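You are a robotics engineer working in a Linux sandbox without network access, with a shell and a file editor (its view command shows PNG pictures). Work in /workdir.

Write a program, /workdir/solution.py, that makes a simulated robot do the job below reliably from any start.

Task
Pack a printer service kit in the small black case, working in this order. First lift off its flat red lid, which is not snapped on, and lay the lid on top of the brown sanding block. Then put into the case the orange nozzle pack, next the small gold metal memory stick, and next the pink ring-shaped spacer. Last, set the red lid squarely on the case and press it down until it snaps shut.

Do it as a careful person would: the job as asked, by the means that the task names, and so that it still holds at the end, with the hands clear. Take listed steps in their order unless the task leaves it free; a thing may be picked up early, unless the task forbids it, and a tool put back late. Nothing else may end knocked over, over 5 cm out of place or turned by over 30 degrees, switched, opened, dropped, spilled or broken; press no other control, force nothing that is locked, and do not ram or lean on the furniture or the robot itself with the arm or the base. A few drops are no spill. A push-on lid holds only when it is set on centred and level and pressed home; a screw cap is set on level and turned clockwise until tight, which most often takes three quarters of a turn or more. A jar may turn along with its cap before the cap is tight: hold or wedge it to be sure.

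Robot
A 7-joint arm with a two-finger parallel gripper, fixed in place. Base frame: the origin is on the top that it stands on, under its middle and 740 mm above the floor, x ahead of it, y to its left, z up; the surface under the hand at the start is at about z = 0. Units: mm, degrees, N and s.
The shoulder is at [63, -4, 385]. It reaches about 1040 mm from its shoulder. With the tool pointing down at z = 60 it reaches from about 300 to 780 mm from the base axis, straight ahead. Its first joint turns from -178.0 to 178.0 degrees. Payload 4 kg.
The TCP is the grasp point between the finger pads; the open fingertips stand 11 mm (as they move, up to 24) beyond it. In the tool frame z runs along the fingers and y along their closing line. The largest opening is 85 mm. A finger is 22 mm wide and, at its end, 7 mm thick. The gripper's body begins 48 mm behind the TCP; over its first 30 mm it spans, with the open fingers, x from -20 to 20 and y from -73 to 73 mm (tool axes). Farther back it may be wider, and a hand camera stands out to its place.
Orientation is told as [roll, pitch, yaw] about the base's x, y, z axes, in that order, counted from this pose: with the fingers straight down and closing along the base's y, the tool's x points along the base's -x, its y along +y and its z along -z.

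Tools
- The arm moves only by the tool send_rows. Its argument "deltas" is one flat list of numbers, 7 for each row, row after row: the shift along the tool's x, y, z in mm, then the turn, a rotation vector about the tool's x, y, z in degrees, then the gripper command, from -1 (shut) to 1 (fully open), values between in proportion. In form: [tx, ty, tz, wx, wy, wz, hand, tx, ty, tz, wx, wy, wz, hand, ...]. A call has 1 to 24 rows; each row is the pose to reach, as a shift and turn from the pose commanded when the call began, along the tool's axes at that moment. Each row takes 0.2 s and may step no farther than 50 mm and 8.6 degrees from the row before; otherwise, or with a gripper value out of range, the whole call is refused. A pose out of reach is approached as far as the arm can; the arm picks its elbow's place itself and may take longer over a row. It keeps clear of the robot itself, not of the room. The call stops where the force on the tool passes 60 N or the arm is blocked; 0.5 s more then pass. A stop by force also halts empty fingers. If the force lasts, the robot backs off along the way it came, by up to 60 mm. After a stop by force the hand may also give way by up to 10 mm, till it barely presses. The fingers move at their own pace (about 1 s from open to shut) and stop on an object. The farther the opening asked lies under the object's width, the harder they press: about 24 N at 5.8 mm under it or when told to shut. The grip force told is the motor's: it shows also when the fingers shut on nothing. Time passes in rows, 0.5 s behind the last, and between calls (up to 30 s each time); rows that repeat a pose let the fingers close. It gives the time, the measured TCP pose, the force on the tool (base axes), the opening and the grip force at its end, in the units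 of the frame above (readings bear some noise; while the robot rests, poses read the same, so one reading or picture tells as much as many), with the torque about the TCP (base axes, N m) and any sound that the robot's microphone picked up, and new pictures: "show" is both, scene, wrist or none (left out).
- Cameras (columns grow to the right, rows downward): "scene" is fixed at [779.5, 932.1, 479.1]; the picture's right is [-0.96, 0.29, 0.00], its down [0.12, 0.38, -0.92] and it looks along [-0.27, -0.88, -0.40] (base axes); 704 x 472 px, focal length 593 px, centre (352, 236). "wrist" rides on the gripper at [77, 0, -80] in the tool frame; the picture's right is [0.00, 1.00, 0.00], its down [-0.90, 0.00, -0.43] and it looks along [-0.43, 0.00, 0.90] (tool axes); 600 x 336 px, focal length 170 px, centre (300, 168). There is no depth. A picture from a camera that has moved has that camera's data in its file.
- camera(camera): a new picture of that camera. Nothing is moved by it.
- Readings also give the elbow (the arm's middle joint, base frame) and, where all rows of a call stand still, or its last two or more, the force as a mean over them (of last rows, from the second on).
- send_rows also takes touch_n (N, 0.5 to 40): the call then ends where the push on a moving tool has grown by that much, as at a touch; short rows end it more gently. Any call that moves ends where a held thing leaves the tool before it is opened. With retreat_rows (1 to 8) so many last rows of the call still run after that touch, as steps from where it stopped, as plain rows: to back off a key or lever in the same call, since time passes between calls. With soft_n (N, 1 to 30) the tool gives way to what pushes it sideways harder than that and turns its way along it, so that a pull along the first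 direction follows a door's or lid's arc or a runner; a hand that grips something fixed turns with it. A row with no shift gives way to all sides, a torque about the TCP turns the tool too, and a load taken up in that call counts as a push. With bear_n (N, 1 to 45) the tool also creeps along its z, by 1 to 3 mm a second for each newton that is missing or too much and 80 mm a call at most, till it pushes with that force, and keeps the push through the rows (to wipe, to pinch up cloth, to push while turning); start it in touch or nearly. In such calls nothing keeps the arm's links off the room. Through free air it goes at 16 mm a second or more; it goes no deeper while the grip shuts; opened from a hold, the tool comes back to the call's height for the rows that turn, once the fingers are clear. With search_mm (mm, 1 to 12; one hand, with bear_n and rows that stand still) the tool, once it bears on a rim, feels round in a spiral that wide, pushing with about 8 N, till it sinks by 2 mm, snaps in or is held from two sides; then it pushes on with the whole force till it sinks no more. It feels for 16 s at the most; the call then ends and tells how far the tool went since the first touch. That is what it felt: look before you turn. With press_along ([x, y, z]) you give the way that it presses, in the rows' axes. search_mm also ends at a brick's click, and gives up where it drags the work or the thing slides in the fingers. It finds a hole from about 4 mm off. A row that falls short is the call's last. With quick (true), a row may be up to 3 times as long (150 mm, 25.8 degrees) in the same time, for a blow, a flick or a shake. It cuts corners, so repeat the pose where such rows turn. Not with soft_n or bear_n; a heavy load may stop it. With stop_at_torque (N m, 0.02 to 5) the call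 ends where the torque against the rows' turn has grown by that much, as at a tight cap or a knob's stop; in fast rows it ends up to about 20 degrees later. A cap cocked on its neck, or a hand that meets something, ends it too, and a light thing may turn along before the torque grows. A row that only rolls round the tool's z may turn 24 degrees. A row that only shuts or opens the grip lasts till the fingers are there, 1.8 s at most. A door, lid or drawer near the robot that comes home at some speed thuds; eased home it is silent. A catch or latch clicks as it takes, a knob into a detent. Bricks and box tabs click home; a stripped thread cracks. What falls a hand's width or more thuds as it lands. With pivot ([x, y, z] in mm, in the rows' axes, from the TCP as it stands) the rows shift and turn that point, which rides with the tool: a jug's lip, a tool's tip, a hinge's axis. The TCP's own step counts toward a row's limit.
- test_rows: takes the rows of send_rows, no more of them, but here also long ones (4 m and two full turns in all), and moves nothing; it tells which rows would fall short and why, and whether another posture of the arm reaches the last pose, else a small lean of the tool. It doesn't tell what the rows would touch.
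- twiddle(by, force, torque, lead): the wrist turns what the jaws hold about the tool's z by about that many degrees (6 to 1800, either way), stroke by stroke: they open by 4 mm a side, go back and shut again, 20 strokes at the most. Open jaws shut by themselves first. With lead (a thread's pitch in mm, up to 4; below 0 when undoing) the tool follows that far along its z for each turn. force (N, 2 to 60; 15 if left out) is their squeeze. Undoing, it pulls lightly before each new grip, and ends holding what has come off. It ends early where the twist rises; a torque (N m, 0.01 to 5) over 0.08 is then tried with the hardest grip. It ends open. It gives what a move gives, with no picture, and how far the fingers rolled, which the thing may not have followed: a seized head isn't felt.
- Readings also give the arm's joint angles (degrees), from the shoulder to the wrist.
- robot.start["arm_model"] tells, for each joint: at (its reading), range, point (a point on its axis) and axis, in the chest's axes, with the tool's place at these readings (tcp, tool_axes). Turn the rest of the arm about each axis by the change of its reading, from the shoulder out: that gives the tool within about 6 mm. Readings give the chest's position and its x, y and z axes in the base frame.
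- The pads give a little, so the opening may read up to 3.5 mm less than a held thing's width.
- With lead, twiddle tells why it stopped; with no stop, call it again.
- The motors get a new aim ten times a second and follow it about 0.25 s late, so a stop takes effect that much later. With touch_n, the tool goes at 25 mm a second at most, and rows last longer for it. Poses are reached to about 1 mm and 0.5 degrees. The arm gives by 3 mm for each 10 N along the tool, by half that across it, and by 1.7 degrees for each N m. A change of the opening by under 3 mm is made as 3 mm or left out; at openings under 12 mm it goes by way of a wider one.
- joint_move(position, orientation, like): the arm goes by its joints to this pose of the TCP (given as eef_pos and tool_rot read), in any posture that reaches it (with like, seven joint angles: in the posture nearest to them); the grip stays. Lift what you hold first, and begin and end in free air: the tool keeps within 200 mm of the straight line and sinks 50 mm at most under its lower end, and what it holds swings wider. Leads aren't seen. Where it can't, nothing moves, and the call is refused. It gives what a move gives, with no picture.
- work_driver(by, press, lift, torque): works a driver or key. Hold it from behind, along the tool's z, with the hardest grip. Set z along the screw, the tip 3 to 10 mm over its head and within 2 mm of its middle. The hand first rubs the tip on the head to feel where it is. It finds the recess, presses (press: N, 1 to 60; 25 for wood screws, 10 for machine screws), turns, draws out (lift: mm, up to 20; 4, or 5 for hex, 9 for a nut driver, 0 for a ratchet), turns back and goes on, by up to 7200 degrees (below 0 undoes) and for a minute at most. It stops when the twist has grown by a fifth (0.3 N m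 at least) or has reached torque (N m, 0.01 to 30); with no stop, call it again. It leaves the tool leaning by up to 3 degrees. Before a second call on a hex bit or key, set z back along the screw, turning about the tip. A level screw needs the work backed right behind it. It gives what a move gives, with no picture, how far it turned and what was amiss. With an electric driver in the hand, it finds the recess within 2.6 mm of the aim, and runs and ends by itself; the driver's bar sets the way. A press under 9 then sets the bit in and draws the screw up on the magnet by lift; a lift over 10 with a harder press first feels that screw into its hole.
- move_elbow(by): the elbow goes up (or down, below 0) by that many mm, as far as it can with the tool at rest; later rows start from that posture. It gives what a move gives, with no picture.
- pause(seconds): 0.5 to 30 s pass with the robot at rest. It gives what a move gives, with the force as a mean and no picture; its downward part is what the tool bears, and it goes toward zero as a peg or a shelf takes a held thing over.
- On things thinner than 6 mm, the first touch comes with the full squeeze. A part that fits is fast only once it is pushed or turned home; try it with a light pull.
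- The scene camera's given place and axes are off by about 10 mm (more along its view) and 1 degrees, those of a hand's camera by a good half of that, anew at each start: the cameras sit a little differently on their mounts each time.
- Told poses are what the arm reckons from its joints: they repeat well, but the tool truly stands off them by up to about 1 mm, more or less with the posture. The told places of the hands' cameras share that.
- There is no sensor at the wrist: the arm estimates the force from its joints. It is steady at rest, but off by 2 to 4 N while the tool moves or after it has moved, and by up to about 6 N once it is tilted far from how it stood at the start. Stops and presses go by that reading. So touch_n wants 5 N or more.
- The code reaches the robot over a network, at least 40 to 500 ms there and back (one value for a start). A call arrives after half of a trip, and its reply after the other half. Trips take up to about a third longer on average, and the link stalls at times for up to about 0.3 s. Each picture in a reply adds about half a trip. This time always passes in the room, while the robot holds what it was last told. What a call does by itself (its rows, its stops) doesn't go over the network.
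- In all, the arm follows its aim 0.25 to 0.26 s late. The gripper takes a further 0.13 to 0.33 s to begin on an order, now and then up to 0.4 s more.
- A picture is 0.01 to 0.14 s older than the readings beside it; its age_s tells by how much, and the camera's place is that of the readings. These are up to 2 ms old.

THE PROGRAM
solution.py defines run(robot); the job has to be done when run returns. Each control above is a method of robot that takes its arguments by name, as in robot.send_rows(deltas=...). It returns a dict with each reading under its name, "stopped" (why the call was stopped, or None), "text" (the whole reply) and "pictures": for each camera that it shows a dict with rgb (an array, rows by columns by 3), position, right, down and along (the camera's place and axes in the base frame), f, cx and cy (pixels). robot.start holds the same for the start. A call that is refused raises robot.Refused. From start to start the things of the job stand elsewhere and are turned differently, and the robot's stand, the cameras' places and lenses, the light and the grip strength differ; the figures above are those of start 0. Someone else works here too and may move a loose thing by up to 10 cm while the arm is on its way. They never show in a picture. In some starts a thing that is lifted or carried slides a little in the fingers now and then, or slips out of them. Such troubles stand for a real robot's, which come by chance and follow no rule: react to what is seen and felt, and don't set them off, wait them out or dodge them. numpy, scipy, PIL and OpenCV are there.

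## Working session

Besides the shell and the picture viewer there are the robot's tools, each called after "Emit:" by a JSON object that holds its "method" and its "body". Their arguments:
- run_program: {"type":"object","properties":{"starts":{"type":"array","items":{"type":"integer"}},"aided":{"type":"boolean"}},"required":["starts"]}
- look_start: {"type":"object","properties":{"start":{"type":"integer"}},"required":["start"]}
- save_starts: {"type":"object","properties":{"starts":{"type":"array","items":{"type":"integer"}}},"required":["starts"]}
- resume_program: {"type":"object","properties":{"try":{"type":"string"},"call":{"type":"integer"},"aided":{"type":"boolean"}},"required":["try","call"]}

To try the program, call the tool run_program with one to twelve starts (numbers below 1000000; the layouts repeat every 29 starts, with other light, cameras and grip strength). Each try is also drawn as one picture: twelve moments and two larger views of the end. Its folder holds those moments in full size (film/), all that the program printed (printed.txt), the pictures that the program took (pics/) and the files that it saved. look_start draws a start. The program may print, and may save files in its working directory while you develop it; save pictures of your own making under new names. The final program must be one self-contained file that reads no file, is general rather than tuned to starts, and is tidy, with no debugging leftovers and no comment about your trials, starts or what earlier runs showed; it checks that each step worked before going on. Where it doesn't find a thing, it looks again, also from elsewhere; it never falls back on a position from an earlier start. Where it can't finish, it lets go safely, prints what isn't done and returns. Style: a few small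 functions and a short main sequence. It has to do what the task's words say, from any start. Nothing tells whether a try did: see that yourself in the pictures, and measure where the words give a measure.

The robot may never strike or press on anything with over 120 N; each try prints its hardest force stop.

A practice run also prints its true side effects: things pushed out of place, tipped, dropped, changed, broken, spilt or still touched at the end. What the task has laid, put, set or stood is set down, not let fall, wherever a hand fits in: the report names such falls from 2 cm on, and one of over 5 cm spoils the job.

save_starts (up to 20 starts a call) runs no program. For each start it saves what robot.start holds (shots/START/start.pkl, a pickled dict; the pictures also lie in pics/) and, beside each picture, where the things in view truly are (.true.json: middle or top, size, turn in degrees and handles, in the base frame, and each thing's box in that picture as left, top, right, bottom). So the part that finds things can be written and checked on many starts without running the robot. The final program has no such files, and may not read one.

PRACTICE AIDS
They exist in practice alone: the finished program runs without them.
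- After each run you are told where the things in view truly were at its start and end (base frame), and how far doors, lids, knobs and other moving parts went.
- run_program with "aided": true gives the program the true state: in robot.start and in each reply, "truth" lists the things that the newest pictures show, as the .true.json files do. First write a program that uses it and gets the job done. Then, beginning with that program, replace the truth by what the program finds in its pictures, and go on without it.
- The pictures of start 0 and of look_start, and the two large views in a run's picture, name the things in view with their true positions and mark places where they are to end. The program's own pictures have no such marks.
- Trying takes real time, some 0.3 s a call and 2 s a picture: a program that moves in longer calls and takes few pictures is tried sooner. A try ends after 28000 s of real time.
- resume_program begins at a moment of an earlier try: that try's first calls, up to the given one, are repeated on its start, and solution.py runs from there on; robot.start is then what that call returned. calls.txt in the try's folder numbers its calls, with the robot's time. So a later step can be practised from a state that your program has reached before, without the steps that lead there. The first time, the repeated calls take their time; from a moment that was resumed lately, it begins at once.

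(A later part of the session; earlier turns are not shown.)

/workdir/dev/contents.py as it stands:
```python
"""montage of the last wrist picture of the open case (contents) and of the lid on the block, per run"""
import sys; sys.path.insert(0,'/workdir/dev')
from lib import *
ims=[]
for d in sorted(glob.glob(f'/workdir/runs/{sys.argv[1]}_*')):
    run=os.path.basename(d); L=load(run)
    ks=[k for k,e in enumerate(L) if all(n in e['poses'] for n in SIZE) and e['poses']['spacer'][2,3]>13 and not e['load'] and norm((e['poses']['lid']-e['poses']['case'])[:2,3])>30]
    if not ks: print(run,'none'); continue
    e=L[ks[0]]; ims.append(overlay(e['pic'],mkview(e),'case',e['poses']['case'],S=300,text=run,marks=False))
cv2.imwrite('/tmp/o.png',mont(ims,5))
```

Emit:
{"method": "run_program", "body": {"starts": [45,101,200,201,202,203,204,205,206,207,208,209]}}

```text
start 45: the program ran to its end; ended at 295 s after 144 calls; force stops 0; side effects: none; picture: runs/033_start45/film.png
truly, at the start (base frame, mm): fuse case lid middle [449.0, 348.0, 67.0], turned 180.0 degrees; sanding block middle [376.0, 160.0, 15.0], turned 121.0 degrees; nozzle pack middle [576.0, 305.0, 9.0], turned 78.0 degrees; fuse case middle [450.0, 348.0, 30.0], turned 180.0 degrees; metal memory stick middle [237.0, 403.0, 3.0], turned -49.0 degrees; pink printed spacer middle [499.0, 521.0, 10.0], turned 46.0 degrees; sponge middle [250.0, 200.0, 16.0]
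truly, at the end (base frame, mm): fuse case lid middle [451.0, 348.0, 66.0], turned 180.0 degrees; sanding block middle [376.0, 160.0, 15.0], turned 121.0 degrees; fuse case middle [451.0, 348.0, 30.0], turned 180.0 degrees; sponge middle [250.0, 200.0, 16.0]; steel tweezers middle [434.0, 20.0, 4.0], turned 166.0 degrees; tweezer leaf middle [437.0, 14.0, 4.0], turned to -0.0 degrees (shut 0.0, open 4.0); spare build plate middle [750.0, 190.0, 3.0], turned 180.0 degrees; pink printed cube middle [588.0, 12.0, 13.0], turned 116.0 degrees; grey printed bracket middle [490.0, -52.0, 18.0], turned -32.0 degrees; ruler middle [750.0, 85.0, 2.0], turned 180.0 degrees
truly, parts that move: tweezer leaf turns from 0 (shut) to 4 (open) degrees: -0 at the start, -0 to -0 on the way, -0 at the end
end 294 snapped True cpu 21

start 101: the program ran to its end; ended at 307 s after 143 calls; force stops 0; side effects: none; picture: runs/033_start101/film.png
truly, at the start (base frame, mm): fuse case lid middle [378.0, 184.0, 67.0], turned 159.0 degrees; sanding block middle [547.0, 140.0, 15.0], turned -89.0 degrees; nozzle pack middle [566.0, 395.0, 9.0], turned 103.0 degrees; fuse case middle [379.0, 184.0, 30.0], turned 159.0 degrees; metal memory stick middle [132.0, 309.0, 3.0], turned 81.0 degrees; pink printed spacer middle [424.0, 399.0, 10.0], turned -171.0 degrees; sponge middle [250.0, 200.0, 16.0]
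truly, at the end (base frame, mm): fuse case lid middle [377.0, 183.0, 67.0], turned 159.0 degrees; sanding block middle [548.0, 140.0, 15.0], turned -89.0 degrees; fuse case middle [377.0, 182.0, 30.0], turned 159.0 degrees; sponge middle [250.0, 200.0, 16.0]; tweezer leaf middle [437.0, 14.0, 4.0], turned to -0.0 degrees (shut 0.0, open 4.0); steel tweezers middle [434.0, 20.0, 4.0], turned 166.0 degrees; grey printed bracket middle [490.0, -52.0, 18.0], turned -32.0 degrees; wire brush middle [300.0, -68.0, 20.0], turned -179.0 degrees; pink printed cube middle [588.0, 12.0, 13.0], turned 116.0 degrees; blue printed gear middle [585.0, -50.0, 10.0], turned 79.0 degrees; cross screwdriver middle [480.0, -120.0, 15.0], turned -178.0 degrees; blue printed hook middle [651.0, -23.0, 8.0], turned -106.0 degrees; pliers middle [259.0, -162.0, 8.0], turned 180.0 degrees; green printed cube middle [710.0, 35.0, 13.0], turned -143.0 degrees; microfibre cloth middle [23.0, 105.0, 3.0], its own corners [[174.0, 272.0, 3.0], [-142.0, 255.0, 4.0], [-128.0, -61.0, 3.0], [190.0, -46.0, 5.0]], 100% lying open; stuck first layer middle [750.0, 190.0, 9.0], turned 180.0 degrees
truly, parts that move: tweezer leaf turns from 0 (shut) to 4 (open) degrees: -0 at the start, -0 to -0 on the way, -0 at the end
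end 306 snapped True cpu 24

start 200: the program ran to its end; ended at 279 s after 153 calls; force stops 0; side effects: none; picture: runs/033_start200/film.png
truly, at the start (base frame, mm): fuse case lid middle [552.0, 217.0, 67.0], turned -88.0 degrees; sanding block middle [437.0, 77.0, 15.0], turned -127.0 degrees; nozzle pack middle [722.0, 429.0, 9.0], turned 46.0 degrees; fuse case middle [552.0, 217.0, 30.0], turned -88.0 degrees; metal memory stick middle [194.0, 469.0, 3.0], turned 119.0 degrees; pink printed spacer middle [364.0, 220.0, 10.0], turned -166.0 degrees; steel tweezers middle [434.0, -30.0, 4.0], turned 166.0 degrees; tweezer leaf middle [437.0, -36.0, 4.0], turned to -0.0 degrees (shut 0.0, open 4.0); pink printed cube middle [588.0, -38.0, 13.0], turned 116.0 degrees; grey printed bracket middle [490.0, -102.0, 18.0], turned -32.0 degrees; sponge middle [250.0, 150.0, 16.0]; blue printed gear middle [585.0, -100.0, 10.0], turned 79.0 degrees; insulating tape middle [280.0, -320.0, 430.0], turned 180.0 degrees; cross screwdriver middle [480.0, -170.0, 15.0], turned -178.0 degrees; wire brush middle [300.0, -118.0, 20.0], turned -179.0 degrees
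truly, at the end (base frame, mm): fuse case lid middle [554.0, 217.0, 67.0], turned -88.0 degrees; sanding block middle [437.0, 77.0, 15.0], turned -127.0 degrees; fuse case middle [554.0, 216.0, 30.0], turned -88.0 degrees; stuck first layer middle [750.0, 140.0, 9.0], turned 180.0 degrees; spare build plate middle [750.0, 140.0, 3.0], turned 180.0 degrees; pink printed cube middle [588.0, -38.0, 13.0], turned 116.0 degrees; ruler middle [750.0, 35.0, 2.0], turned 180.0 degrees; steel tweezers middle [434.0, -30.0, 4.0], turned 166.0 degrees; green printed cube middle [710.0, -15.0, 13.0], turned -143.0 degrees; tweezer leaf middle [437.0, -36.0, 4.0], turned to -0.0 degrees (shut 0.0, open 4.0); sponge middle [250.0, 150.0, 16.0]; blue printed hook middle [651.0, -73.0, 8.0], turned -106.0 degrees; blue printed gear middle [585.0, -100.0, 10.0], turned 79.0 degrees; grey printed bracket middle [490.0, -102.0, 18.0], turned -32.0 degrees; orange printed gear middle [765.0, -50.0, 10.0], turned 180.0 degrees; orange printed star middle [818.0, -19.0, 6.0], turned 153.0 degrees
truly, parts that move: tweezer leaf turns from 0 (shut) to 4 (open) degrees: -0 at the start, -0 to -0 on the way, -0 at the end
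end 279 snapped True cpu 25

start 201: the program ran to its end; ended at 280 s after 141 calls; force stops 0; side effects: none; picture: runs/033_start201/film.png
truly, at the start (base frame, mm): fuse case lid middle [489.0, 208.0, 67.0], turned 163.0 degrees; sanding block middle [346.0, 141.0, 15.0], turned 84.0 degrees; nozzle pack middle [543.0, 384.0, 9.0], turned 101.0 degrees; fuse case middle [490.0, 208.0, 30.0], turned 163.0 degrees; metal memory stick middle [430.0, 473.0, 3.0], turned -37.0 degrees; pink printed spacer middle [301.0, 453.0, 10.0], turned 1.0 degrees; sponge middle [250.0, 200.0, 16.0]
truly, at the end (base frame, mm): fuse case lid middle [491.0, 208.0, 66.0], turned 163.0 degrees; sanding block middle [346.0, 141.0, 15.0], turned 84.0 degrees; fuse case middle [491.0, 208.0, 30.0], turned 163.0 degrees; steel tweezers middle [434.0, 20.0, 4.0], turned 166.0 degrees; tweezer leaf middle [437.0, 14.0, 4.0], turned to -0.0 degrees (shut 0.0, open 4.0); pink printed cube middle [588.0, 12.0, 13.0], turned 116.0 degrees; sponge middle [250.0, 200.0, 16.0]; grey printed bracket middle [490.0, -52.0, 18.0], turned -32.0 degrees; spare build plate middle [750.0, 190.0, 3.0], turned 180.0 degrees; blue printed gear middle [585.0, -50.0, 10.0], turned 79.0 degrees; ruler middle [750.0, 85.0, 2.0], turned 180.0 degrees; cross screwdriver middle [480.0, -120.0, 15.0], turned -178.0 degrees; wire brush middle [300.0, -68.0, 20.0], turned -179.0 degrees
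truly, parts that move: tweezer leaf turns from 0 (shut) to 4 (open) degrees: -0 at the start, -0 to -0 on the way, -0 at the end
end 280 snapped True cpu 23

start 202: the program ran to its end; ended at 415 s after 201 calls; force stops 0; side effects: none; picture: runs/033_start202/film.png
truly, at the start (base frame, mm): fuse case lid middle [405.0, 219.0, 67.0], turned 138.0 degrees; sanding block middle [526.0, 69.0, 15.0], turned 24.0 degrees; nozzle pack middle [772.0, 401.0, 9.0], turned -8.0 degrees; fuse case middle [406.0, 219.0, 30.0], turned 138.0 degrees; metal memory stick middle [210.0, 430.0, 3.0], turned 26.0 degrees; pink printed spacer middle [276.0, 380.0, 10.0], turned -160.0 degrees; sponge middle [250.0, 150.0, 16.0]
truly, at the end (base frame, mm): fuse case lid middle [405.0, 221.0, 67.0], turned 139.0 degrees; sanding block middle [526.0, 69.0, 15.0], turned 25.0 degrees; fuse case middle [405.0, 221.0, 30.0], turned 139.0 degrees; sponge middle [250.0, 150.0, 16.0]; steel tweezers middle [434.0, -30.0, 4.0], turned 166.0 degrees; tweezer leaf middle [437.0, -36.0, 4.0], turned to -0.0 degrees (shut 0.0, open 4.0); pink printed cube middle [588.0, -38.0, 13.0], turned 116.0 degrees; grey printed bracket middle [490.0, -102.0, 18.0], turned -32.0 degrees; stuck first layer middle [750.0, 140.0, 9.0], turned 180.0 degrees; spare build plate middle [750.0, 140.0, 3.0], turned 180.0 degrees; wire brush middle [300.0, -118.0, 20.0], turned -179.0 degrees; blue printed gear middle [585.0, -100.0, 10.0], turned 79.0 degrees; green printed cube middle [710.0, -15.0, 13.0], turned -143.0 degrees; blue printed hook middle [651.0, -73.0, 8.0], turned -106.0 degrees; ruler middle [750.0, 35.0, 2.0], turned 180.0 degrees; cross screwdriver middle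 [480.0, -170.0, 15.0], turned -178.0 degrees
truly, parts that move: tweezer leaf turns from 0 (shut) to 4 (open) degrees: -0 at the start, -0 to -0 on the way, -0 at the end
144 RETRY the fingers missed the pack
162 confirm pack [838. 455.   1.] False pic 32
171 RETRY the pack has moved
202 RETRY the pack slipped out
235 RETRY the pack slipped out
end 415 snapped True cpu 36

start 203: the program ran to its end; ended at 263 s after 144 calls; force stops 0; side effects: none; picture: runs/033_start203/film.png
truly, at the start (base frame, mm): fuse case lid middle [525.0, 41.0, 67.0], turned 84.0 degrees; sanding block middle [407.0, 170.0, 15.0], turned 138.0 degrees; nozzle pack middle [810.0, 228.0, 9.0], turned 35.0 degrees; fuse case middle [525.0, 40.0, 30.0], turned 84.0 degrees; metal memory stick middle [355.0, 53.0, 3.0], turned -91.0 degrees; pink printed spacer middle [647.0, 414.0, 10.0], turned -1.0 degrees; pink printed cube middle [588.0, -88.0, 13.0], turned 116.0 degrees; steel tweezers middle [434.0, -80.0, 4.0], turned 166.0 degrees; tweezer leaf middle [437.0, -86.0, 4.0], turned to -0.0 degrees (shut 0.0, open 4.0); stuck first layer middle [750.0, 90.0, 9.0], turned 180.0 degrees; green printed cube middle [710.0, -65.0, 13.0], turned -143.0 degrees; spare build plate middle [750.0, 90.0, 3.0], turned 180.0 degrees; grey printed bracket middle [490.0, -152.0, 18.0], turned -32.0 degrees; blue printed hook middle [651.0, -123.0, 8.0], turned -106.0 degrees; blue printed gear middle [585.0, -150.0, 10.0], turned 79.0 degrees; ruler middle [750.0, -15.0, 2.0], turned 180.0 degrees
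truly, at the end (base frame, mm): fuse case lid middle [526.0, 42.0, 66.0], turned 84.0 degrees; sanding block middle [407.0, 170.0, 15.0], turned 138.0 degrees; fuse case middle [526.0, 42.0, 30.0], turned 84.0 degrees; pink printed cube middle [588.0, -88.0, 13.0], turned 116.0 degrees; steel tweezers middle [434.0, -80.0, 4.0], turned 166.0 degrees; tweezer leaf middle [437.0, -86.0, 4.0], turned to -0.0 degrees (shut 0.0, open 4.0); grey printed bracket middle [490.0, -152.0, 18.0], turned -32.0 degrees; blue printed gear middle [585.0, -150.0, 10.0], turned 79.0 degrees; green printed cube middle [710.0, -65.0, 13.0], turned -143.0 degrees; blue printed hook middle [651.0, -123.0, 8.0], turned -106.0 degrees; stuck first layer middle [750.0, 90.0, 9.0], turned 180.0 degrees; spare build plate middle [750.0, 90.0, 3.0], turned 180.0 degrees; ruler middle [750.0, -15.0, 2.0], turned 180.0 degrees; cross screwdriver middle [480.0, -220.0, 15.0], turned -178.0 degrees; white printed spacer middle [698.0, -166.0, 10.0], turned 42.0 degrees; sponge middle [250.0, 100.0, 16.0]
truly, parts that move: tweezer leaf turns from 0 (shut) to 4 (open) degrees: -0 at the start, -0 to -0 on the way, -0 at the end
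end 263 snapped True cpu 24

start 204: the program ran to its end; ended at 319 s after 180 calls; force stops 0; side effects: none; picture: runs/033_start204/film.png
truly, at the start (base frame, mm): fuse case lid middle [363.0, 228.0, 67.0], turned -57.0 degrees; sanding block middle [381.0, 68.0, 15.0], turned -62.0 degrees; nozzle pack middle [708.0, 428.0, 9.0], turned 170.0 degrees; fuse case middle [362.0, 228.0, 30.0], turned -57.0 degrees; metal memory stick middle [414.0, 406.0, 3.0], turned -171.0 degrees; pink printed spacer middle [470.0, 124.0, 10.0], turned 34.0 degrees; pink printed cube middle [588.0, -38.0, 13.0], turned 116.0 degrees; grey printed bracket middle [490.0, -102.0, 18.0], turned -32.0 degrees; blue printed gear middle [585.0, -100.0, 10.0], turned 79.0 degrees; steel tweezers middle [434.0, -30.0, 4.0], turned 166.0 degrees; tweezer leaf middle [437.0, -36.0, 4.0], turned to -0.0 degrees (shut 0.0, open 4.0); blue printed hook middle [651.0, -73.0, 8.0], turned -106.0 degrees; cross screwdriver middle [480.0, -170.0, 15.0], turned -178.0 degrees; green printed cube middle [710.0, -15.0, 13.0], turned -143.0 degrees; white printed spacer middle [698.0, -116.0, 10.0], turned 42.0 degrees; hex key middle [670.0, -165.0, 3.0], turned -175.0 degrees
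truly, at the end (base frame, mm): fuse case lid middle [362.0, 229.0, 66.0], turned -57.0 degrees; sanding block middle [381.0, 68.0, 15.0], turned -62.0 degrees; fuse case middle [362.0, 229.0, 30.0], turned -57.0 degrees; sponge middle [250.0, 150.0, 16.0]; tweezer leaf middle [437.0, -36.0, 4.0], turned to -0.0 degrees (shut 0.0, open 4.0); steel tweezers middle [434.0, -30.0, 4.0], turned 166.0 degrees; grey printed bracket middle [490.0, -102.0, 18.0], turned -32.0 degrees; pink printed cube middle [588.0, -38.0, 13.0], turned 116.0 degrees; wire brush middle [300.0, -118.0, 20.0], turned -179.0 degrees; microfibre cloth middle [23.0, 55.0, 3.0], its own corners [[174.0, 222.0, 3.0], [-142.0, 205.0, 4.0], [-128.0, -111.0, 3.0], [190.0, -96.0, 5.0]], 100% lying open; blue printed gear middle [585.0, -100.0, 10.0], turned 79.0 degrees; stuck first layer middle [750.0, 140.0, 9.0], turned 180.0 degrees; spare build plate middle [750.0, 140.0, 3.0], turned 180.0 degrees
truly, parts that move: tweezer leaf turns from 0 (shut) to 4 (open) degrees: -0 at the start, -0 to -0 on the way, -0 at the end
132 heard thud
132 RETRY the pack slipped out
154 RETRY the fingers met something beside the pack
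168 RETRY the pack has moved
end 319 snapped True cpu 26

start 205: the program ran to its end; ended at 310 s after 142 calls; force stops 0; side effects: none; picture: runs/033_start205/film.png
truly, at the start (base frame, mm): fuse case lid middle [388.0, 207.0, 67.0], turned 180.0 degrees; sanding block middle [526.0, 74.0, 15.0], turned 29.0 degrees; nozzle pack middle [394.0, 310.0, 9.0], turned 177.0 degrees; fuse case middle [388.0, 207.0, 30.0], turned 180.0 degrees; metal memory stick middle [240.0, 448.0, 3.0], turned -161.0 degrees; pink printed spacer middle [561.0, 393.0, 10.0], turned 130.0 degrees; sponge middle [250.0, 150.0, 16.0]
truly, at the end (base frame, mm): fuse case lid middle [389.0, 206.0, 67.0], turned 179.0 degrees; sanding block middle [526.0, 74.0, 15.0], turned 29.0 degrees; fuse case middle [389.0, 206.0, 30.0], turned 180.0 degrees; sponge middle [250.0, 150.0, 16.0]; tweezer leaf middle [437.0, -36.0, 4.0], turned to -0.0 degrees (shut 0.0, open 4.0); steel tweezers middle [434.0, -30.0, 4.0], turned 166.0 degrees; pink printed cube middle [588.0, -38.0, 13.0], turned 116.0 degrees; grey printed bracket middle [490.0, -102.0, 18.0], turned -32.0 degrees; wire brush middle [300.0, -118.0, 20.0], turned -179.0 degrees; blue printed gear middle [585.0, -100.0, 10.0], turned 79.0 degrees; stuck first layer middle [750.0, 140.0, 9.0], turned 180.0 degrees; spare build plate middle [750.0, 140.0, 3.0], turned 180.0 degrees; cross screwdriver middle [480.0, -170.0, 15.0], turned -178.0 degrees; blue printed hook middle [651.0, -73.0, 8.0], turned -106.0 degrees; green printed cube middle [710.0, -15.0, 13.0], turned -143.0 degrees; microfibre cloth middle [23.0, 55.0, 3.0], its own corners [[174.0, 222.0, 3.0], [-142.0, 205.0, 4.0],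 [-128.0, -111.0, 3.0], [190.0, -96.0, 5.0]], 100% lying open
truly, parts that move: tweezer leaf turns from 0 (shut) to 4 (open) degrees: -0 at the start, -0 to -0 on the way, -0 at the end
15 confirm lid [381. 207.  67.] False pic 3
end 309 snapped True cpu 17

start 206: the program ran to its end; ended at 255 s after 147 calls; force stops 0; side effects: none; picture: runs/033_start206/film.png
truly, at the start (base frame, mm): fuse case lid middle [443.0, -104.0, 67.0], turned 98.0 degrees; sanding block middle [203.0, -221.0, 15.0], turned -116.0 degrees; nozzle pack middle [442.0, -274.0, 9.0], turned -173.0 degrees; fuse case middle [443.0, -105.0, 30.0], turned 98.0 degrees; metal memory stick middle [598.0, 2.0, 3.0], turned -44.0 degrees; pink printed spacer middle [433.0, 71.0, 10.0], turned -111.0 degrees; steel tweezers middle [285.0, -328.0, 4.0], turned 121.0 degrees; tweezer leaf middle [284.0, -334.0, 4.0], turned to -0.0 degrees (shut 0.0, open 4.0); pink printed cube middle [389.0, -443.0, 13.0], turned 71.0 degrees; grey printed bracket middle [274.0, -419.0, 18.0], turned -77.0 degrees; sponge middle [283.0, -71.0, 16.0]; blue printed gear middle [343.0, -484.0, 10.0], turned 34.0 degrees; cross screwdriver middle [219.0, -460.0, 15.0], turned 137.0 degrees; wire brush middle [129.0, -296.0, 20.0], turned 136.0 degrees; blue printed hook middle [408.0, -512.0, 8.0], turned -151.0 degrees; green printed cube middle [491.0, -513.0, 13.0], turned 172.0 degrees
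truly, at the end (base frame, mm): fuse case lid middle [443.0, -106.0, 66.0], turned 98.0 degrees; sanding block middle [203.0, -221.0, 15.0], turned -116.0 degrees; fuse case middle [443.0, -106.0, 30.0], turned 98.0 degrees; sponge middle [283.0, -71.0, 16.0]; tweezer leaf middle [284.0, -334.0, 4.0], turned to -0.0 degrees (shut 0.0, open 4.0); steel tweezers middle [285.0, -328.0, 4.0], turned 121.0 degrees; pink printed cube middle [389.0, -443.0, 13.0], turned 71.0 degrees; grey printed bracket middle [274.0, -419.0, 18.0], turned -77.0 degrees; wire brush middle [129.0, -296.0, 20.0], turned 136.0 degrees; spare build plate middle [629.0, -431.0, 3.0], turned 135.0 degrees; blue printed gear middle [343.0, -484.0, 10.0], turned 34.0 degrees; green printed cube middle [491.0, -513.0, 13.0], turned 172.0 degrees; microfibre cloth middle [55.0, 22.0, 3.0], its own corners [[280.0, 35.0, 3.0], [45.0, 245.0, 4.0], [-169.0, 12.0, 3.0], [66.0, -203.0, 5.0]], 100% lying open; blue printed hook middle [408.0, -512.0, 8.0], turned -151.0 degrees
truly, parts that move: tweezer leaf turns from 0 (shut) to 4 (open) degrees: -0 at the start, -0 to -0 on the way, -0 at the end; sliding caliper jaw slides from 0 (shut) to 150 (open) mm: 21 at the start, 21 to 21 on the way, 21 at the end
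end 255 snapped True cpu 21

start 207: the program ran to its end; ended at 309 s after 171 calls; force stops 0; side effects: none; picture: runs/033_start207/film.png
truly, at the start (base frame, mm): fuse case lid middle [417.0, -105.0, 67.0], turned -132.0 degrees; sanding block middle [503.0, -193.0, 15.0], turned 156.0 degrees; nozzle pack middle [721.0, -103.0, 9.0], turned 86.0 degrees; fuse case middle [417.0, -104.0, 30.0], turned -132.0 degrees; metal memory stick middle [275.0, 95.0, 3.0], turned 110.0 degrees; pink printed spacer middle [595.0, -50.0, 10.0], turned 112.0 degrees; sponge middle [283.0, -71.0, 16.0]
truly, at the end (base frame, mm): fuse case lid middle [415.0, -104.0, 66.0], turned -132.0 degrees; sanding block middle [503.0, -193.0, 15.0], turned 156.0 degrees; fuse case middle [415.0, -104.0, 30.0], turned -132.0 degrees; sponge middle [283.0, -71.0, 16.0]; tweezer leaf middle [284.0, -334.0, 4.0], turned to -0.0 degrees (shut 0.0, open 4.0); steel tweezers middle [285.0, -328.0, 4.0], turned 121.0 degrees; grey printed bracket middle [274.0, -419.0, 18.0], turned -77.0 degrees; pink printed cube middle [389.0, -443.0, 13.0], turned 71.0 degrees; wire brush middle [129.0, -296.0, 20.0], turned 136.0 degrees; microfibre cloth middle [55.0, 22.0, 3.0], its own corners [[280.0, 35.0, 3.0], [45.0, 245.0, 4.0], [-169.0, 12.0, 3.0], [66.0, -203.0, 5.0]], 100% lying open; blue printed gear middle [343.0, -484.0, 10.0], turned 34.0 degrees; stuck first layer middle [629.0, -431.0, 9.0], turned 135.0 degrees; spare build plate middle [629.0, -431.0, 3.0], turned 135.0 degrees; cross screwdriver middle [219.0, -460.0, 15.0], turned 137.0 degrees; blue printed hook middle [408.0, -512.0, 8.0], turned -151.0 degrees; green printed cube middle [491.0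, -513.0, 13.0], turned 172.0 degrees
truly, parts that move: tweezer leaf turns from 0 (shut) to 4 (open) degrees: -0 at the start, -0 to -0 on the way, -0 at the end
130 RETRY the fingers missed the pack
147 RETRY the pack has moved
end 309 snapped True cpu 29

start 208: the program ran to its end; ended at 383 s after 172 calls; force stops 0; side effects: none; picture: runs/033_start208/film.png
truly, at the start (base frame, mm): fuse case lid middle [381.0, 246.0, 67.0], turned 0.0 degrees; sanding block middle [458.0, 137.0, 15.0], turned 79.0 degrees; nozzle pack middle [810.0, 345.0, 9.0], turned 21.0 degrees; fuse case middle [381.0, 246.0, 30.0], turned 0.0 degrees; metal memory stick middle [420.0, 306.0, 3.0], turned -21.0 degrees; pink printed spacer middle [480.0, 518.0, 10.0], turned -161.0 degrees; sponge middle [250.0, 200.0, 16.0]
truly, at the end (base frame, mm): fuse case lid middle [379.0, 247.0, 67.0], turned 0.0 degrees; sanding block middle [458.0, 137.0, 15.0], turned 79.0 degrees; fuse case middle [379.0, 247.0, 30.0], turned 0.0 degrees; sponge middle [250.0, 200.0, 16.0]; tweezer leaf middle [437.0, 14.0, 4.0], turned to -0.0 degrees (shut 0.0, open 4.0); steel tweezers middle [434.0, 20.0, 4.0], turned 166.0 degrees; grey printed bracket middle [490.0, -52.0, 18.0], turned -32.0 degrees; pink printed cube middle [588.0, 12.0, 13.0], turned 116.0 degrees; wire brush middle [300.0, -68.0, 20.0], turned -179.0 degrees; blue printed gear middle [585.0, -50.0, 10.0], turned 79.0 degrees; stuck first layer middle [750.0, 190.0, 9.0], turned 180.0 degrees; spare build plate middle [750.0, 190.0, 3.0], turned 180.0 degrees; cross screwdriver middle [480.0, -120.0, 15.0], turned -178.0 degrees; microfibre cloth middle [23.0, 105.0, 3.0], its own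 corners [[174.0, 272.0, 3.0], [-142.0, 255.0, 4.0], [-128.0, -61.0, 3.0], [190.0, -46.0, 5.0]], 100% lying open; blue printed hook middle [651.0, -23.0, 8.0], turned -106.0 degrees; green printed cube middle [710.0, 35.0, 13.0], turned -143.0 degrees
truly, parts that move: tweezer leaf turns from 0 (shut) to 4 (open) degrees: -0 at the start, -0 to -0 on the way, -0 at the end
242 LAID stick True [594. 369. 105.] [34. 64. -0. 57. -0. 60. -2.]
242 RETRY the stick had to be moved first
end 382 snapped True cpu 28

start 209: the program ran to its end; ended at 293 s after 162 calls; force stops 0; side effects: none; picture: runs/033_start209/film.png
truly, at the start (base frame, mm): fuse case lid middle [449.0, 362.0, 67.0], turned 180.0 degrees; sanding block middle [462.0, 145.0, 15.0], turned 48.0 degrees; nozzle pack middle [687.0, 361.0, 9.0], turned -141.0 degrees; fuse case middle [450.0, 362.0, 30.0], turned 180.0 degrees; metal memory stick middle [378.0, 521.0, 3.0], turned -160.0 degrees; pink printed spacer middle [595.0, 529.0, 10.0], turned 165.0 degrees; sponge middle [250.0, 200.0, 16.0]
truly, at the end (base frame, mm): fuse case lid middle [451.0, 364.0, 67.0], turned 180.0 degrees; sanding block middle [462.0, 145.0, 15.0], turned 48.0 degrees; fuse case middle [451.0, 363.0, 30.0], turned 180.0 degrees; sponge middle [250.0, 200.0, 16.0]; stuck first layer middle [750.0, 190.0, 9.0], turned 180.0 degrees; steel tweezers middle [434.0, 20.0, 4.0], turned 166.0 degrees; spare build plate middle [750.0, 190.0, 3.0], turned 180.0 degrees; tweezer leaf middle [437.0, 14.0, 4.0], turned to -0.0 degrees (shut 0.0, open 4.0); pink printed cube middle [588.0, 12.0, 13.0], turned 116.0 degrees; grey printed bracket middle [490.0, -52.0, 18.0], turned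 -32.0 degrees; ruler middle [750.0, 85.0, 2.0], turned 180.0 degrees; green printed cube middle [710.0, 35.0, 13.0], turned -143.0 degrees
truly, parts that move: tweezer leaf turns from 0 (shut) to 4 (open) degrees: -0 at the start, -0 to -0 on the way, -0 at the end
124 RETRY the pack slipped out
end 293 snapped True cpu 29
```

```bash
cd /workdir && for s in 202 204 209; do echo == $s; grep -v "^pic" runs/033_start$s/events.txt | grep -B7 "slipped out" | cut -c1-210; done; OMP_NUM_THREADS=1 python3 dev/contents.py 033
```

```text
== 202
188 grip pack (40, 60, 0.7, array([792., 456.,  27.]), 49)
189 #90 send_rows [790.6, 455.8, 105.7] [44, 80, 0, 39, 60, 41, -90] w60.0/0.0 F[-0.7, 2.1, 1.0] None None
190 #91 send_rows [792.3, 455.6, 106.1] [44, 80, 0, 39, 60, 42, -90] w60.0/0.0 F[-1.3, 2.1, 1.0] None None
195 #92 send_rows [791.9, 456.1, 27.1] [44, 90, 2, 31, 60, 41, -92] w60.0/0.1 F[0.0, 2.1, 2.2] None None
197 #93 send_rows [791.9, 456.1, 27.0] [44, 90, 2, 31, 60, 41, -92] w39.6/26.2 F[-0.1, 2.3, 2.4] None None
199 #94 send_rows [791.4, 456.1, 141.1] [43, 77, -2, 39, 59, 44, -87] w39.6/25.7 F[-0.2, 0.9, 1.2] None None
202 #95 joint_move [566.7, 301.8, 149.5] [39, 47, 1, 90, 27, 34, -78] w0.0/14.0 F[0.9, 0.8, 1.5] the held thing left the tool; the commanded pose is now the measured one None
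202 RETRY the pack slipped out
--
222 fit pack 0.78 [589.0, 309.0, 6.0] moved 0
222 grip pack (40, 60, 0.7, array([551., 325.,  29.]), 28)
224 #106 send_rows [551.1, 324.7, 107.1] [47, 54, 0, 90, 48, 37, -110] w60.0/0.0 F[-1.0, 2.0, 0.8] None None
225 #107 send_rows [551.0, 324.7, 107.1] [47, 54, 0, 90, 49, 36, -110] w60.0/0.0 F[-0.3, 0.1, -0.4] None None
230 #108 send_rows [552.0, 325.3, 29.1] [50, 63, 4, 89, 53, 30, -119] w60.0/0.0 F[-0.3, 1.3, 1.0] None None
232 #109 send_rows [551.9, 325.2, 29.5] [50, 63, 4, 89, 53, 30, -119] w39.6/25.1 F[-0.3, 1.3, 1.1] None None
235 #110 send_rows [551.3, 324.7, 135.1] [47, 51, -1, 90, 47, 40, -108] w19.2/1.1 F[0.6, 0.7, 0.2] stopped in row 8: the held thing left the tool; the commanded pose is now the measured one None
235 RETRY the pack slipped out
== 204
118 #68 send_rows [666.4, 436.2, 106.8] [47, 67, 2, 60, 42, 42, -85] w59.8/0.1 F[-1.5, -1.1, -0.2] None None
119 #69 send_rows [666.0, 435.4, 107.1] [48, 66, 3, 61, 42, 40, -87] w59.8/0.2 F[-1.3, -0.7, 0.0] None None
124 #70 send_rows [665.2, 435.9, 27.6] [49, 74, 5, 59, 42, 35, -91] w59.8/0.0 F[-1.6, -0.1, 0.2] None None
126 #71 send_rows [666.0, 436.9, 27.9] [49, 74, 5, 58, 42, 36, -91] w39.2/25.8 F[-1.5, -0.3, 2.1] None None
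129 #72 send_rows [664.8, 436.8, 141.4] [47, 63, 1, 61, 41, 44, -84] w39.2/25.2 F[-0.4, -0.1, -0.5] None None
132 #73 joint_move [542.2, 356.0, 149.0] [42, 48, -5, 88, 36, 37, -40] w0.0/17.7 F[-0.4, -0.4, 1.0] the held thing left the tool; the commanded pose is now the measured one thud
132 heard thud
132 RETRY the pack slipped out
== 209
109 #64 send_rows [654.2, 333.5, 106.5] [24, 56, -1, 100, 28, -18, -16] w60.0/0.0 F[1.3, 2.2, -3.3] None None
110 #65 send_rows [654.3, 333.5, 106.4] [23, 56, -2, 100, 29, -19, -16] w60.0/0.0 F[1.1, 1.6, -2.3] None None
115 #66 send_rows [654.2, 332.9, 26.5] [26, 66, 2, 97, 25, -26, -13] w60.0/0.1 F[0.2, 2.5, -0.7] None None
117 #67 send_rows [654.2, 332.7, 26.5] [26, 66, 2, 97, 24, -26, -13] w39.1/37.7 F[0.1, 2.5, -0.7] None None
120 #68 send_rows [654.3, 332.7, 141.6] [22, 52, -5, 100, 29, -14, -15] w39.1/36.0 F[-0.2, 2.4, -1.9] None None
122 #69 joint_move [598.3, 317.2, 135.9] [30, 47, -1, 101, 19, 2, -21] w39.1/37.5 F[-2.2, 1.3, -2.5] None None
124 #70 joint_move [547.4, 300.6, 144.3] [34, 44, 0, 99, 12, 21, -28] w2.1/1.4 F[-0.6, 2.1, -0.5] the held thing left the tool; the commanded pose is now the measured one None
124 RETRY the pack slipped out
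```

View /tmp/o.png

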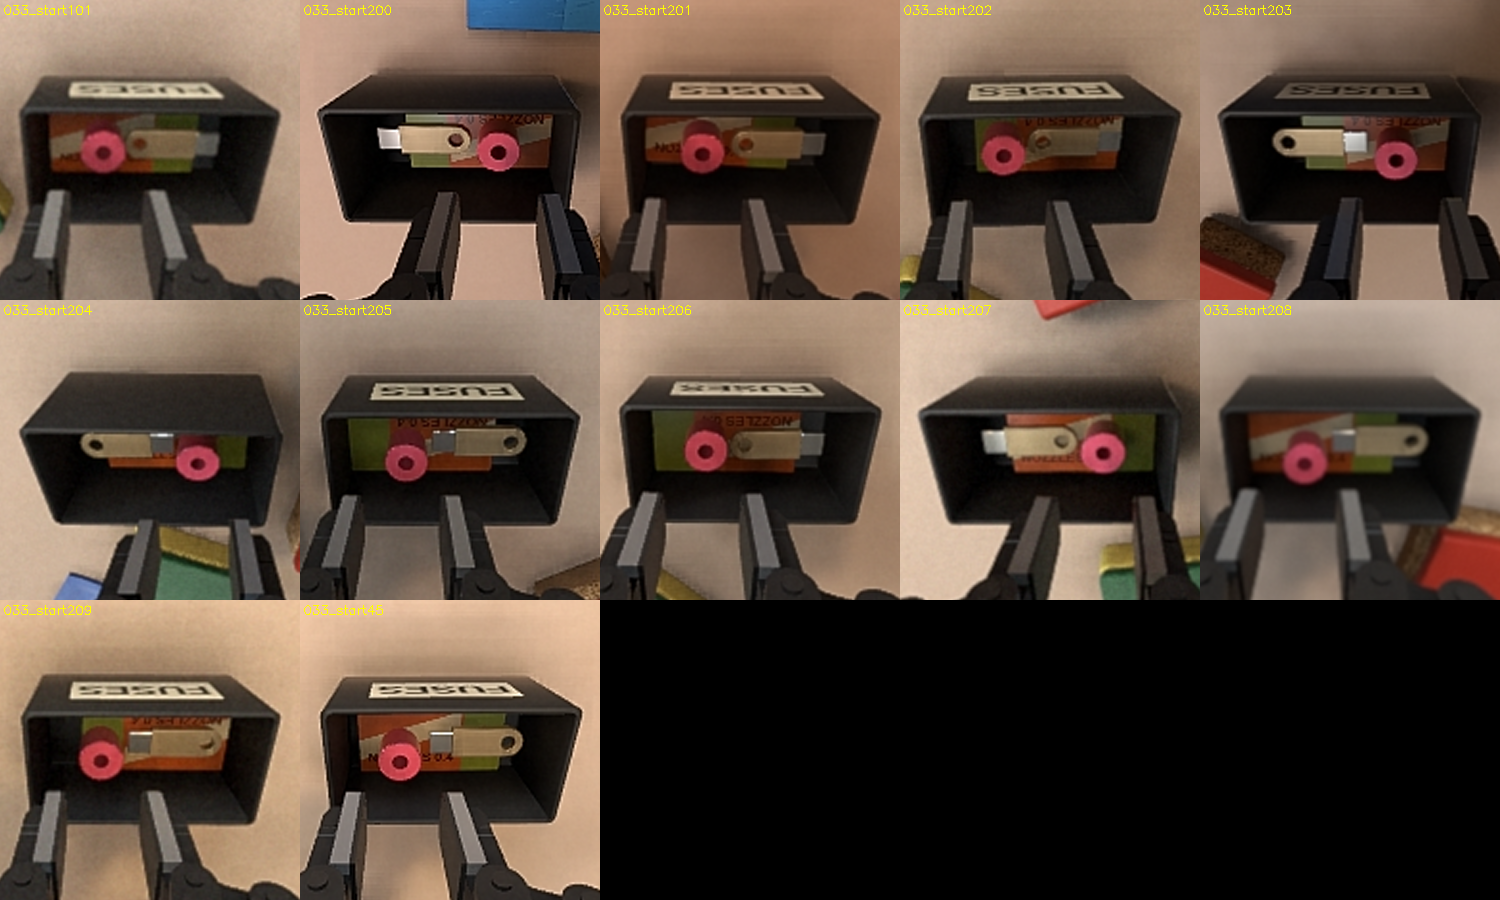

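```bash
cd /workdir && cp -r src old/src_033 && cat old/solution_029_final.py dev/debug.py > solution.py && python3 -m py_compile solution.py && diff <(cat src/a_head.py src/b_see.py src/c_bench.py src/d_plan.py src/e_job.py) old/solution_029_final.py | head -150
```

```text
24d23
< LEFTMOST = 55                   # searches begin no farther left, where the robot's post is in the elbow's way
42c41,42
< SETTLING = [(0, 0, 0), (45, 0, 0), (-45, 0, 0)] + [(0, side * tilt, 0) for tilt in (25, 45, 65, 75) for side in (-1, 1)]
---
> SETTLING = [(0, 0, 0)] + [side * np.array(tilt) for tilt in ((45, 0, 0), (0, 25, 0), (0, 45, 0), (0, 65, 0), (0, 75, 0))
>                           for side in (-1, 1)]
201,203c201,202
<     """How near a tool pose takes the joints to their limits and the post; infinite if it is out of reach."""
<     joints = posture(tool)
<     bend, _, flex, roll = np.abs(joints[3:])
---
>     """How near a tool pose takes the joints to their limits; infinite if it is out of reach."""
>     bend, _, flex, roll = np.abs(posture(tool)[3:])
206c205
<     return (max(0, joints[0] - 88) / 4 + max(0, 42 - bend, bend - 136) / 7 + max(0, 12 - flex) / 12
---
>     return (max(0, 42 - bend, bend - 136) / 7 + max(0, 12 - flex) / 12
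215d213
<         self.opening = OPEN
220d217
<         self.blocked = 0        # how often the arm has run into something
226d222
<         closed_by = self.opening - reply["grip_width"]
231c227
<         if self.load and (self.opening < 3 or closed_by > 14 or "left the tool" in str(reply["stopped"])):
---
>         if self.load and (self.opening < 3 or "left the tool" in str(reply["stopped"])):
290,292c286
<             self.blocked += 1
<             self.rise(50)
<             raise (Retry if self.blocked < 3 else GiveUp)("the hand was stopped on its way")
---
>             raise Retry("the hand was stopped on its way")
369,370d362
<     orange = (red > 0.15) & (blue < 0.1 - 0.6 * red) & (light > -1)
<     green = (abs(red + 0.17) < 0.1) & (blue < -0.15)
374c366
<             "pack": orange | green | glare,
---
>             "pack": (red > 0.15) & (blue < 0.1 - 0.6 * red) & (light > -1) | (abs(red + 0.17) < 0.1) & (blue < -0.15) | glare,
399,402d390
<     def at_height(self, pixels, z):
<         rays = self.rays(pixels)
<         return self.camera[:3, 3] + rays * (z - self.camera[2, 3]) / np.minimum(rays[:, 2:], -1)
< 
484,486c472
<         ring = rim + 16 * normals
<         bare = sample(view.masks["bare"], ring)[view.sees(view.at_height(ring, 0), moved(np.eye(4), screens, 10))]
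<         colour *= min(1, 1.15 * bare.sum() / max(len(bare), SAMPLES / 2)) ** 2 * (lowest(pose, SIZE[name]) < FLOOR)
---
>         colour *= min(1, 1.15 * sample(view.masks["bare"], rim + 16 * normals).mean()) ** 2
520c506,507
<     for area, place in zip(stats[1:, 4], view.at_height(middles[1:], z)):
---
>     for area, ray in zip(stats[1:, 4], view.rays(middles[1:])):
>         place = view.camera[:3, 3] + ray * (z - view.camera[2, 3]) / min(ray[2], -1)
534c521
<         self.start = turn(z=min(0, LEFTMOST - bearing(arm.tool[:, 3]))) @ arm.tool
---
>         self.start = arm.tool
704c691
<             slid = refine(self.view, name, scan(self.view, name, tool @ held, pads, 10, range(-40, 41, 4)), pads, HELD)
---
>             slid = refine(self.view, name, scan(self.view, name, tool @ held, pads, 10, range(-20, 21, 4)), pads, HELD)
712c699
<         place, shots = self.poses["lid"][:3, 3], []
---
>         shots = []
713a701
>             place = self.poses["lid"][:3, 3]
722,723d709
<         if not shots:
<             raise GiveUp("the lid is out of reach")
752c738
<     return [Grip(thing, tool, width, min(OPEN, width + spare), cost + extra) for spare, extra in ((20, 0), (8, 1))]
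---
>     return [Grip(thing, tool, width, min(OPEN, width + 20), cost), Grip(thing, tool, width, min(OPEN, width + 8), cost + 1)]
802c788
<     length, _, height = SIZE[name]
---
>     base, (length, _, height) = bench.poses[support], SIZE[name]
806c792
<         levels = [SIZE["block"][2]]
---
>         z = SIZE["block"][2]
808c794
<         spots, levels = [(turn(z=yaw), 0) for yaw in (0, 180)], [RIM]
---
>         spots, z = [(turn(z=yaw), 0) for yaw in (0, 180)], RIM
812,813c798,799
<         spots, levels = [(turn(z=yaw) @ shift(x) @ turn(y=PACK_PITCH), 0) for yaw in (0, 180)], [FLOOR]
<     else:                                       # on either half of the pack, or else on what lies there
---
>         spots, z = [(turn(z=yaw) @ shift(x) @ turn(y=PACK_PITCH), 0) for yaw in (0, 180)], FLOOR
>     else:                                       # on the pack, the stick on one half and the spacer on the other
816,818c802,804
<         levels = [FLOOR + SIZE["pack"][2] + extra for extra in (0, 6, 12)]
<     return [(resting(name, bench.poses[support] @ spot, z), cost + 2 * (z - levels[0]))
<             for (spot, cost), z in product(spots, levels)]
---
>         z = FLOOR + SIZE["pack"][2]
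>         return [(resting(name, base @ spot, z + extra), cost + 2 * extra) for spot, cost in spots for extra in (0, 6, 12)]
>     return [(resting(name, base @ spot, z), cost) for spot, cost in spots]
841,842d826
<     """How well the open hand fits in round the thing, and the fingers close on nothing else."""
<     beside = bench.beside(name, grip.thing)
845,846c829
<             + hand_cost(bench, grip.tool, grip.opening, beside, margin=1 + min(4, 2 * bench.bumps))
<             + crowding(moved(grip.tool, hand_boxes(grip.width)[:4]), beside))
---
>             + hand_cost(bench, grip.tool, grip.opening, bench.beside(name, grip.thing), margin=1 + min(4, 2 * bench.bumps)))
897c880
<                + min(100, hand_cost(bench, tool, 0, bench.beside(name, bench.poses[name]))))
---
>                + hand_cost(bench, tool, 0, bench.beside(name, bench.poses[name])))
932c915
<     arm.rise(30 if name == "pack" else 10)      # the pack overhangs the fingers and may swing down
---
>     arm.rise(10)
1053,1055d1035
<             for other in ("case", "block"):     # it may have pushed them as it fell or was dragged
<                 if norm((bench.poses[other] - bench.poses[name])[:2, 3]) < 130:
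<                     bench.spot(other)
1094c1074
<     for _ in range(20):
---
>     for _ in range(12):
1111c1091
<     except (Retry, GiveUp, arm.robot.Refused) as trouble:
---
>     except (Retry, arm.robot.Refused) as trouble:
```

Emit:
{"method": "run_program", "body": {"starts": [202,204,209]}}

```text
start 202: the program ran to its end; ended at 306 s after 159 calls; force stops 0; side effects: none; picture: runs/034_start202/film.png
truly, at the start (base frame, mm): fuse case lid middle [405.0, 219.0, 67.0], turned 138.0 degrees; sanding block middle [526.0, 69.0, 15.0], turned 24.0 degrees; nozzle pack middle [772.0, 401.0, 9.0], turned -8.0 degrees; fuse case middle [406.0, 219.0, 30.0], turned 138.0 degrees; metal memory stick middle [210.0, 430.0, 3.0], turned 26.0 degrees; pink printed spacer middle [276.0, 380.0, 10.0], turned -160.0 degrees; sponge middle [250.0, 150.0, 16.0]
truly, at the end (base frame, mm): fuse case lid middle [405.0, 220.0, 67.0], turned 139.0 degrees; sanding block middle [526.0, 69.0, 15.0], turned 24.0 degrees; fuse case middle [405.0, 220.0, 30.0], turned 138.0 degrees; sponge middle [250.0, 150.0, 16.0]; steel tweezers middle [434.0, -30.0, 4.0], turned 166.0 degrees; tweezer leaf middle [437.0, -36.0, 4.0], turned to -0.0 degrees (shut 0.0, open 4.0); pink printed cube middle [588.0, -38.0, 13.0], turned 116.0 degrees; grey printed bracket middle [490.0, -102.0, 18.0], turned -32.0 degrees; stuck first layer middle [750.0, 140.0, 9.0], turned 180.0 degrees; spare build plate middle [750.0, 140.0, 3.0], turned 180.0 degrees; wire brush middle [300.0, -118.0, 20.0], turned -179.0 degrees; blue printed gear middle [585.0, -100.0, 10.0], turned 79.0 degrees; green printed cube middle [710.0, -15.0, 13.0], turned -143.0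 degrees; blue printed hook middle [651.0, -73.0, 8.0], turned -106.0 degrees; ruler middle [750.0, 35.0, 2.0], turned 180.0 degrees; cross screwdriver middle [480.0, -170.0, 15.0], turned -178.0 degrees
truly, parts that move: tweezer leaf turns from 0 (shut) to 4 (open) degrees: -0 at the start, -0 to -0 on the way, -0 at the end
130 RETRY the fingers missed the pack
146 RETRY the pack has moved
end 305 snapped True cpu 22

start 204: the program ran to its end; ended at 255 s after 144 calls; force stops 0; side effects: none; picture: runs/034_start204/film.png
truly, at the start (base frame, mm): fuse case lid middle [363.0, 228.0, 67.0], turned -57.0 degrees; sanding block middle [381.0, 68.0, 15.0], turned -62.0 degrees; nozzle pack middle [708.0, 428.0, 9.0], turned 170.0 degrees; fuse case middle [362.0, 228.0, 30.0], turned -57.0 degrees; metal memory stick middle [414.0, 406.0, 3.0], turned -171.0 degrees; pink printed spacer middle [470.0, 124.0, 10.0], turned 34.0 degrees; pink printed cube middle [588.0, -38.0, 13.0], turned 116.0 degrees; grey printed bracket middle [490.0, -102.0, 18.0], turned -32.0 degrees; blue printed gear middle [585.0, -100.0, 10.0], turned 79.0 degrees; steel tweezers middle [434.0, -30.0, 4.0], turned 166.0 degrees; tweezer leaf middle [437.0, -36.0, 4.0], turned to -0.0 degrees (shut 0.0, open 4.0); blue printed hook middle [651.0, -73.0, 8.0], turned -106.0 degrees; cross screwdriver middle [480.0, -170.0, 15.0], turned -178.0 degrees; green printed cube middle [710.0, -15.0, 13.0], turned -143.0 degrees; white printed spacer middle [698.0, -116.0, 10.0], turned 42.0 degrees; hex key middle [670.0, -165.0, 3.0], turned -175.0 degrees
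truly, at the end (base frame, mm): fuse case lid middle [361.0, 229.0, 67.0], turned -57.0 degrees; sanding block middle [381.0, 68.0, 15.0], turned -62.0 degrees; fuse case middle [361.0, 229.0, 30.0], turned -57.0 degrees; sponge middle [250.0, 150.0, 16.0]; tweezer leaf middle [437.0, -36.0, 4.0], turned to -0.0 degrees (shut 0.0, open 4.0); steel tweezers middle [434.0, -30.0, 4.0], turned 166.0 degrees; grey printed bracket middle [490.0, -102.0, 18.0], turned -32.0 degrees; pink printed cube middle [588.0, -38.0, 13.0], turned 116.0 degrees; wire brush middle [300.0, -118.0, 20.0], turned -179.0 degrees; microfibre cloth middle [23.0, 55.0, 3.0], its own corners [[174.0, 222.0, 3.0], [-142.0, 205.0, 4.0], [-128.0, -111.0, 3.0], [190.0, -96.0, 5.0]], 100% lying open; blue printed gear middle [585.0, -100.0, 10.0], turned 79.0 degrees; stuck first layer middle [750.0, 140.0, 9.0], turned 180.0 degrees; spare build plate middle [750.0, 140.0, 3.0], turned 180.0 degrees
truly, parts that move: tweezer leaf turns from 0 (shut) to 4 (open) degrees: -0 at the start, -0 to -0 on the way, -0 at the end
end 255 snapped True cpu 16

start 209: the program ran to its end; ended at 564 s after 279 calls; force stops 0; side effects: none; picture: runs/034_start209/film.png
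truly, at the start (base frame, mm): fuse case lid middle [449.0, 362.0, 67.0], turned 180.0 degrees; sanding block middle [462.0, 145.0, 15.0], turned 48.0 degrees; nozzle pack middle [687.0, 361.0, 9.0], turned -141.0 degrees; fuse case middle [450.0, 362.0, 30.0], turned 180.0 degrees; metal memory stick middle [378.0, 521.0, 3.0], turned -160.0 degrees; pink printed spacer middle [595.0, 529.0, 10.0], turned 165.0 degrees; sponge middle [250.0, 200.0, 16.0]
truly, at the end (base frame, mm): fuse case lid middle [463.0, 145.0, 36.0], turned -131.0 degrees; sanding block middle [463.0, 145.0, 15.0], turned 48.0 degrees; nozzle pack middle [535.0, 274.0, 9.0], turned -62.0 degrees; fuse case middle [451.0, 359.0, 30.0], turned 179.0 degrees; metal memory stick middle [378.0, 521.0, 3.0], turned -160.0 degrees; pink printed spacer middle [595.0, 529.0, 10.0], turned 165.0 degrees; stuck first layer middle [750.0, 190.0, 9.0], turned 180.0 degrees; spare build plate middle [750.0, 190.0, 3.0], turned 180.0 degrees; ruler middle [750.0, 85.0, 2.0], turned 180.0 degrees; green printed cube middle [710.0, 35.0, 13.0], turned -143.0 degrees; pink printed cube middle [588.0, 12.0, 13.0], turned 116.0 degrees; blue printed hook middle [651.0, -23.0, 8.0], turned -106.0 degrees; steel tweezers middle [434.0, 20.0, 4.0], turned 166.0 degrees; orange printed gear middle [765.0, 0.0, 10.0], turned 180.0 degrees; orange printed star middle [818.0, 31.0, 6.0], turned 153.0 degrees; tweezer leaf middle [437.0, 14.0, 4.0], turned to -0.0 degrees (shut 0.0, open 4.0)
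truly, parts that move: tweezer leaf turns from 0 (shut) to 4 (open) degrees: -0 at the start, -0 to -0 on the way, -0 at the end
0 REFUSED joint_move it found no way there; nothing moved [79. 23. -7. 90.  3. 67. 94.] [ 85.  23.   0. 108.   2.  39. -10.]
11 confirm lid [444. 359.  67.] False pic 3
126 RETRY the pack slipped out
158 heard thud
158 RETRY the pack slipped out
212 RETRY something is in the way of the pack
235 RETRY the pack can't be set down as it is held
283 RETRY something is in the way of the pack
303 RETRY the pack can't be set down as it is held
360 RETRY something is in the way of the pack
382 RETRY the pack can't be set down as it is held
439 RETRY something is in the way of the pack
462 RETRY the pack can't be set down as it is held
533 LAID pack True [594. 336.  99.] [32. 54. -1. 84.  2. 27. -4.]
533 RETRY the pack had to be moved first
560 RETRY the fingers missed the pack
Stopped: the fingers missed the pack. Not done: put the nozzle pack into the case; put the memory stick into the case; put the spacer into the case; snap the lid shut on the case.
end 564 snapped False cpu 44
```

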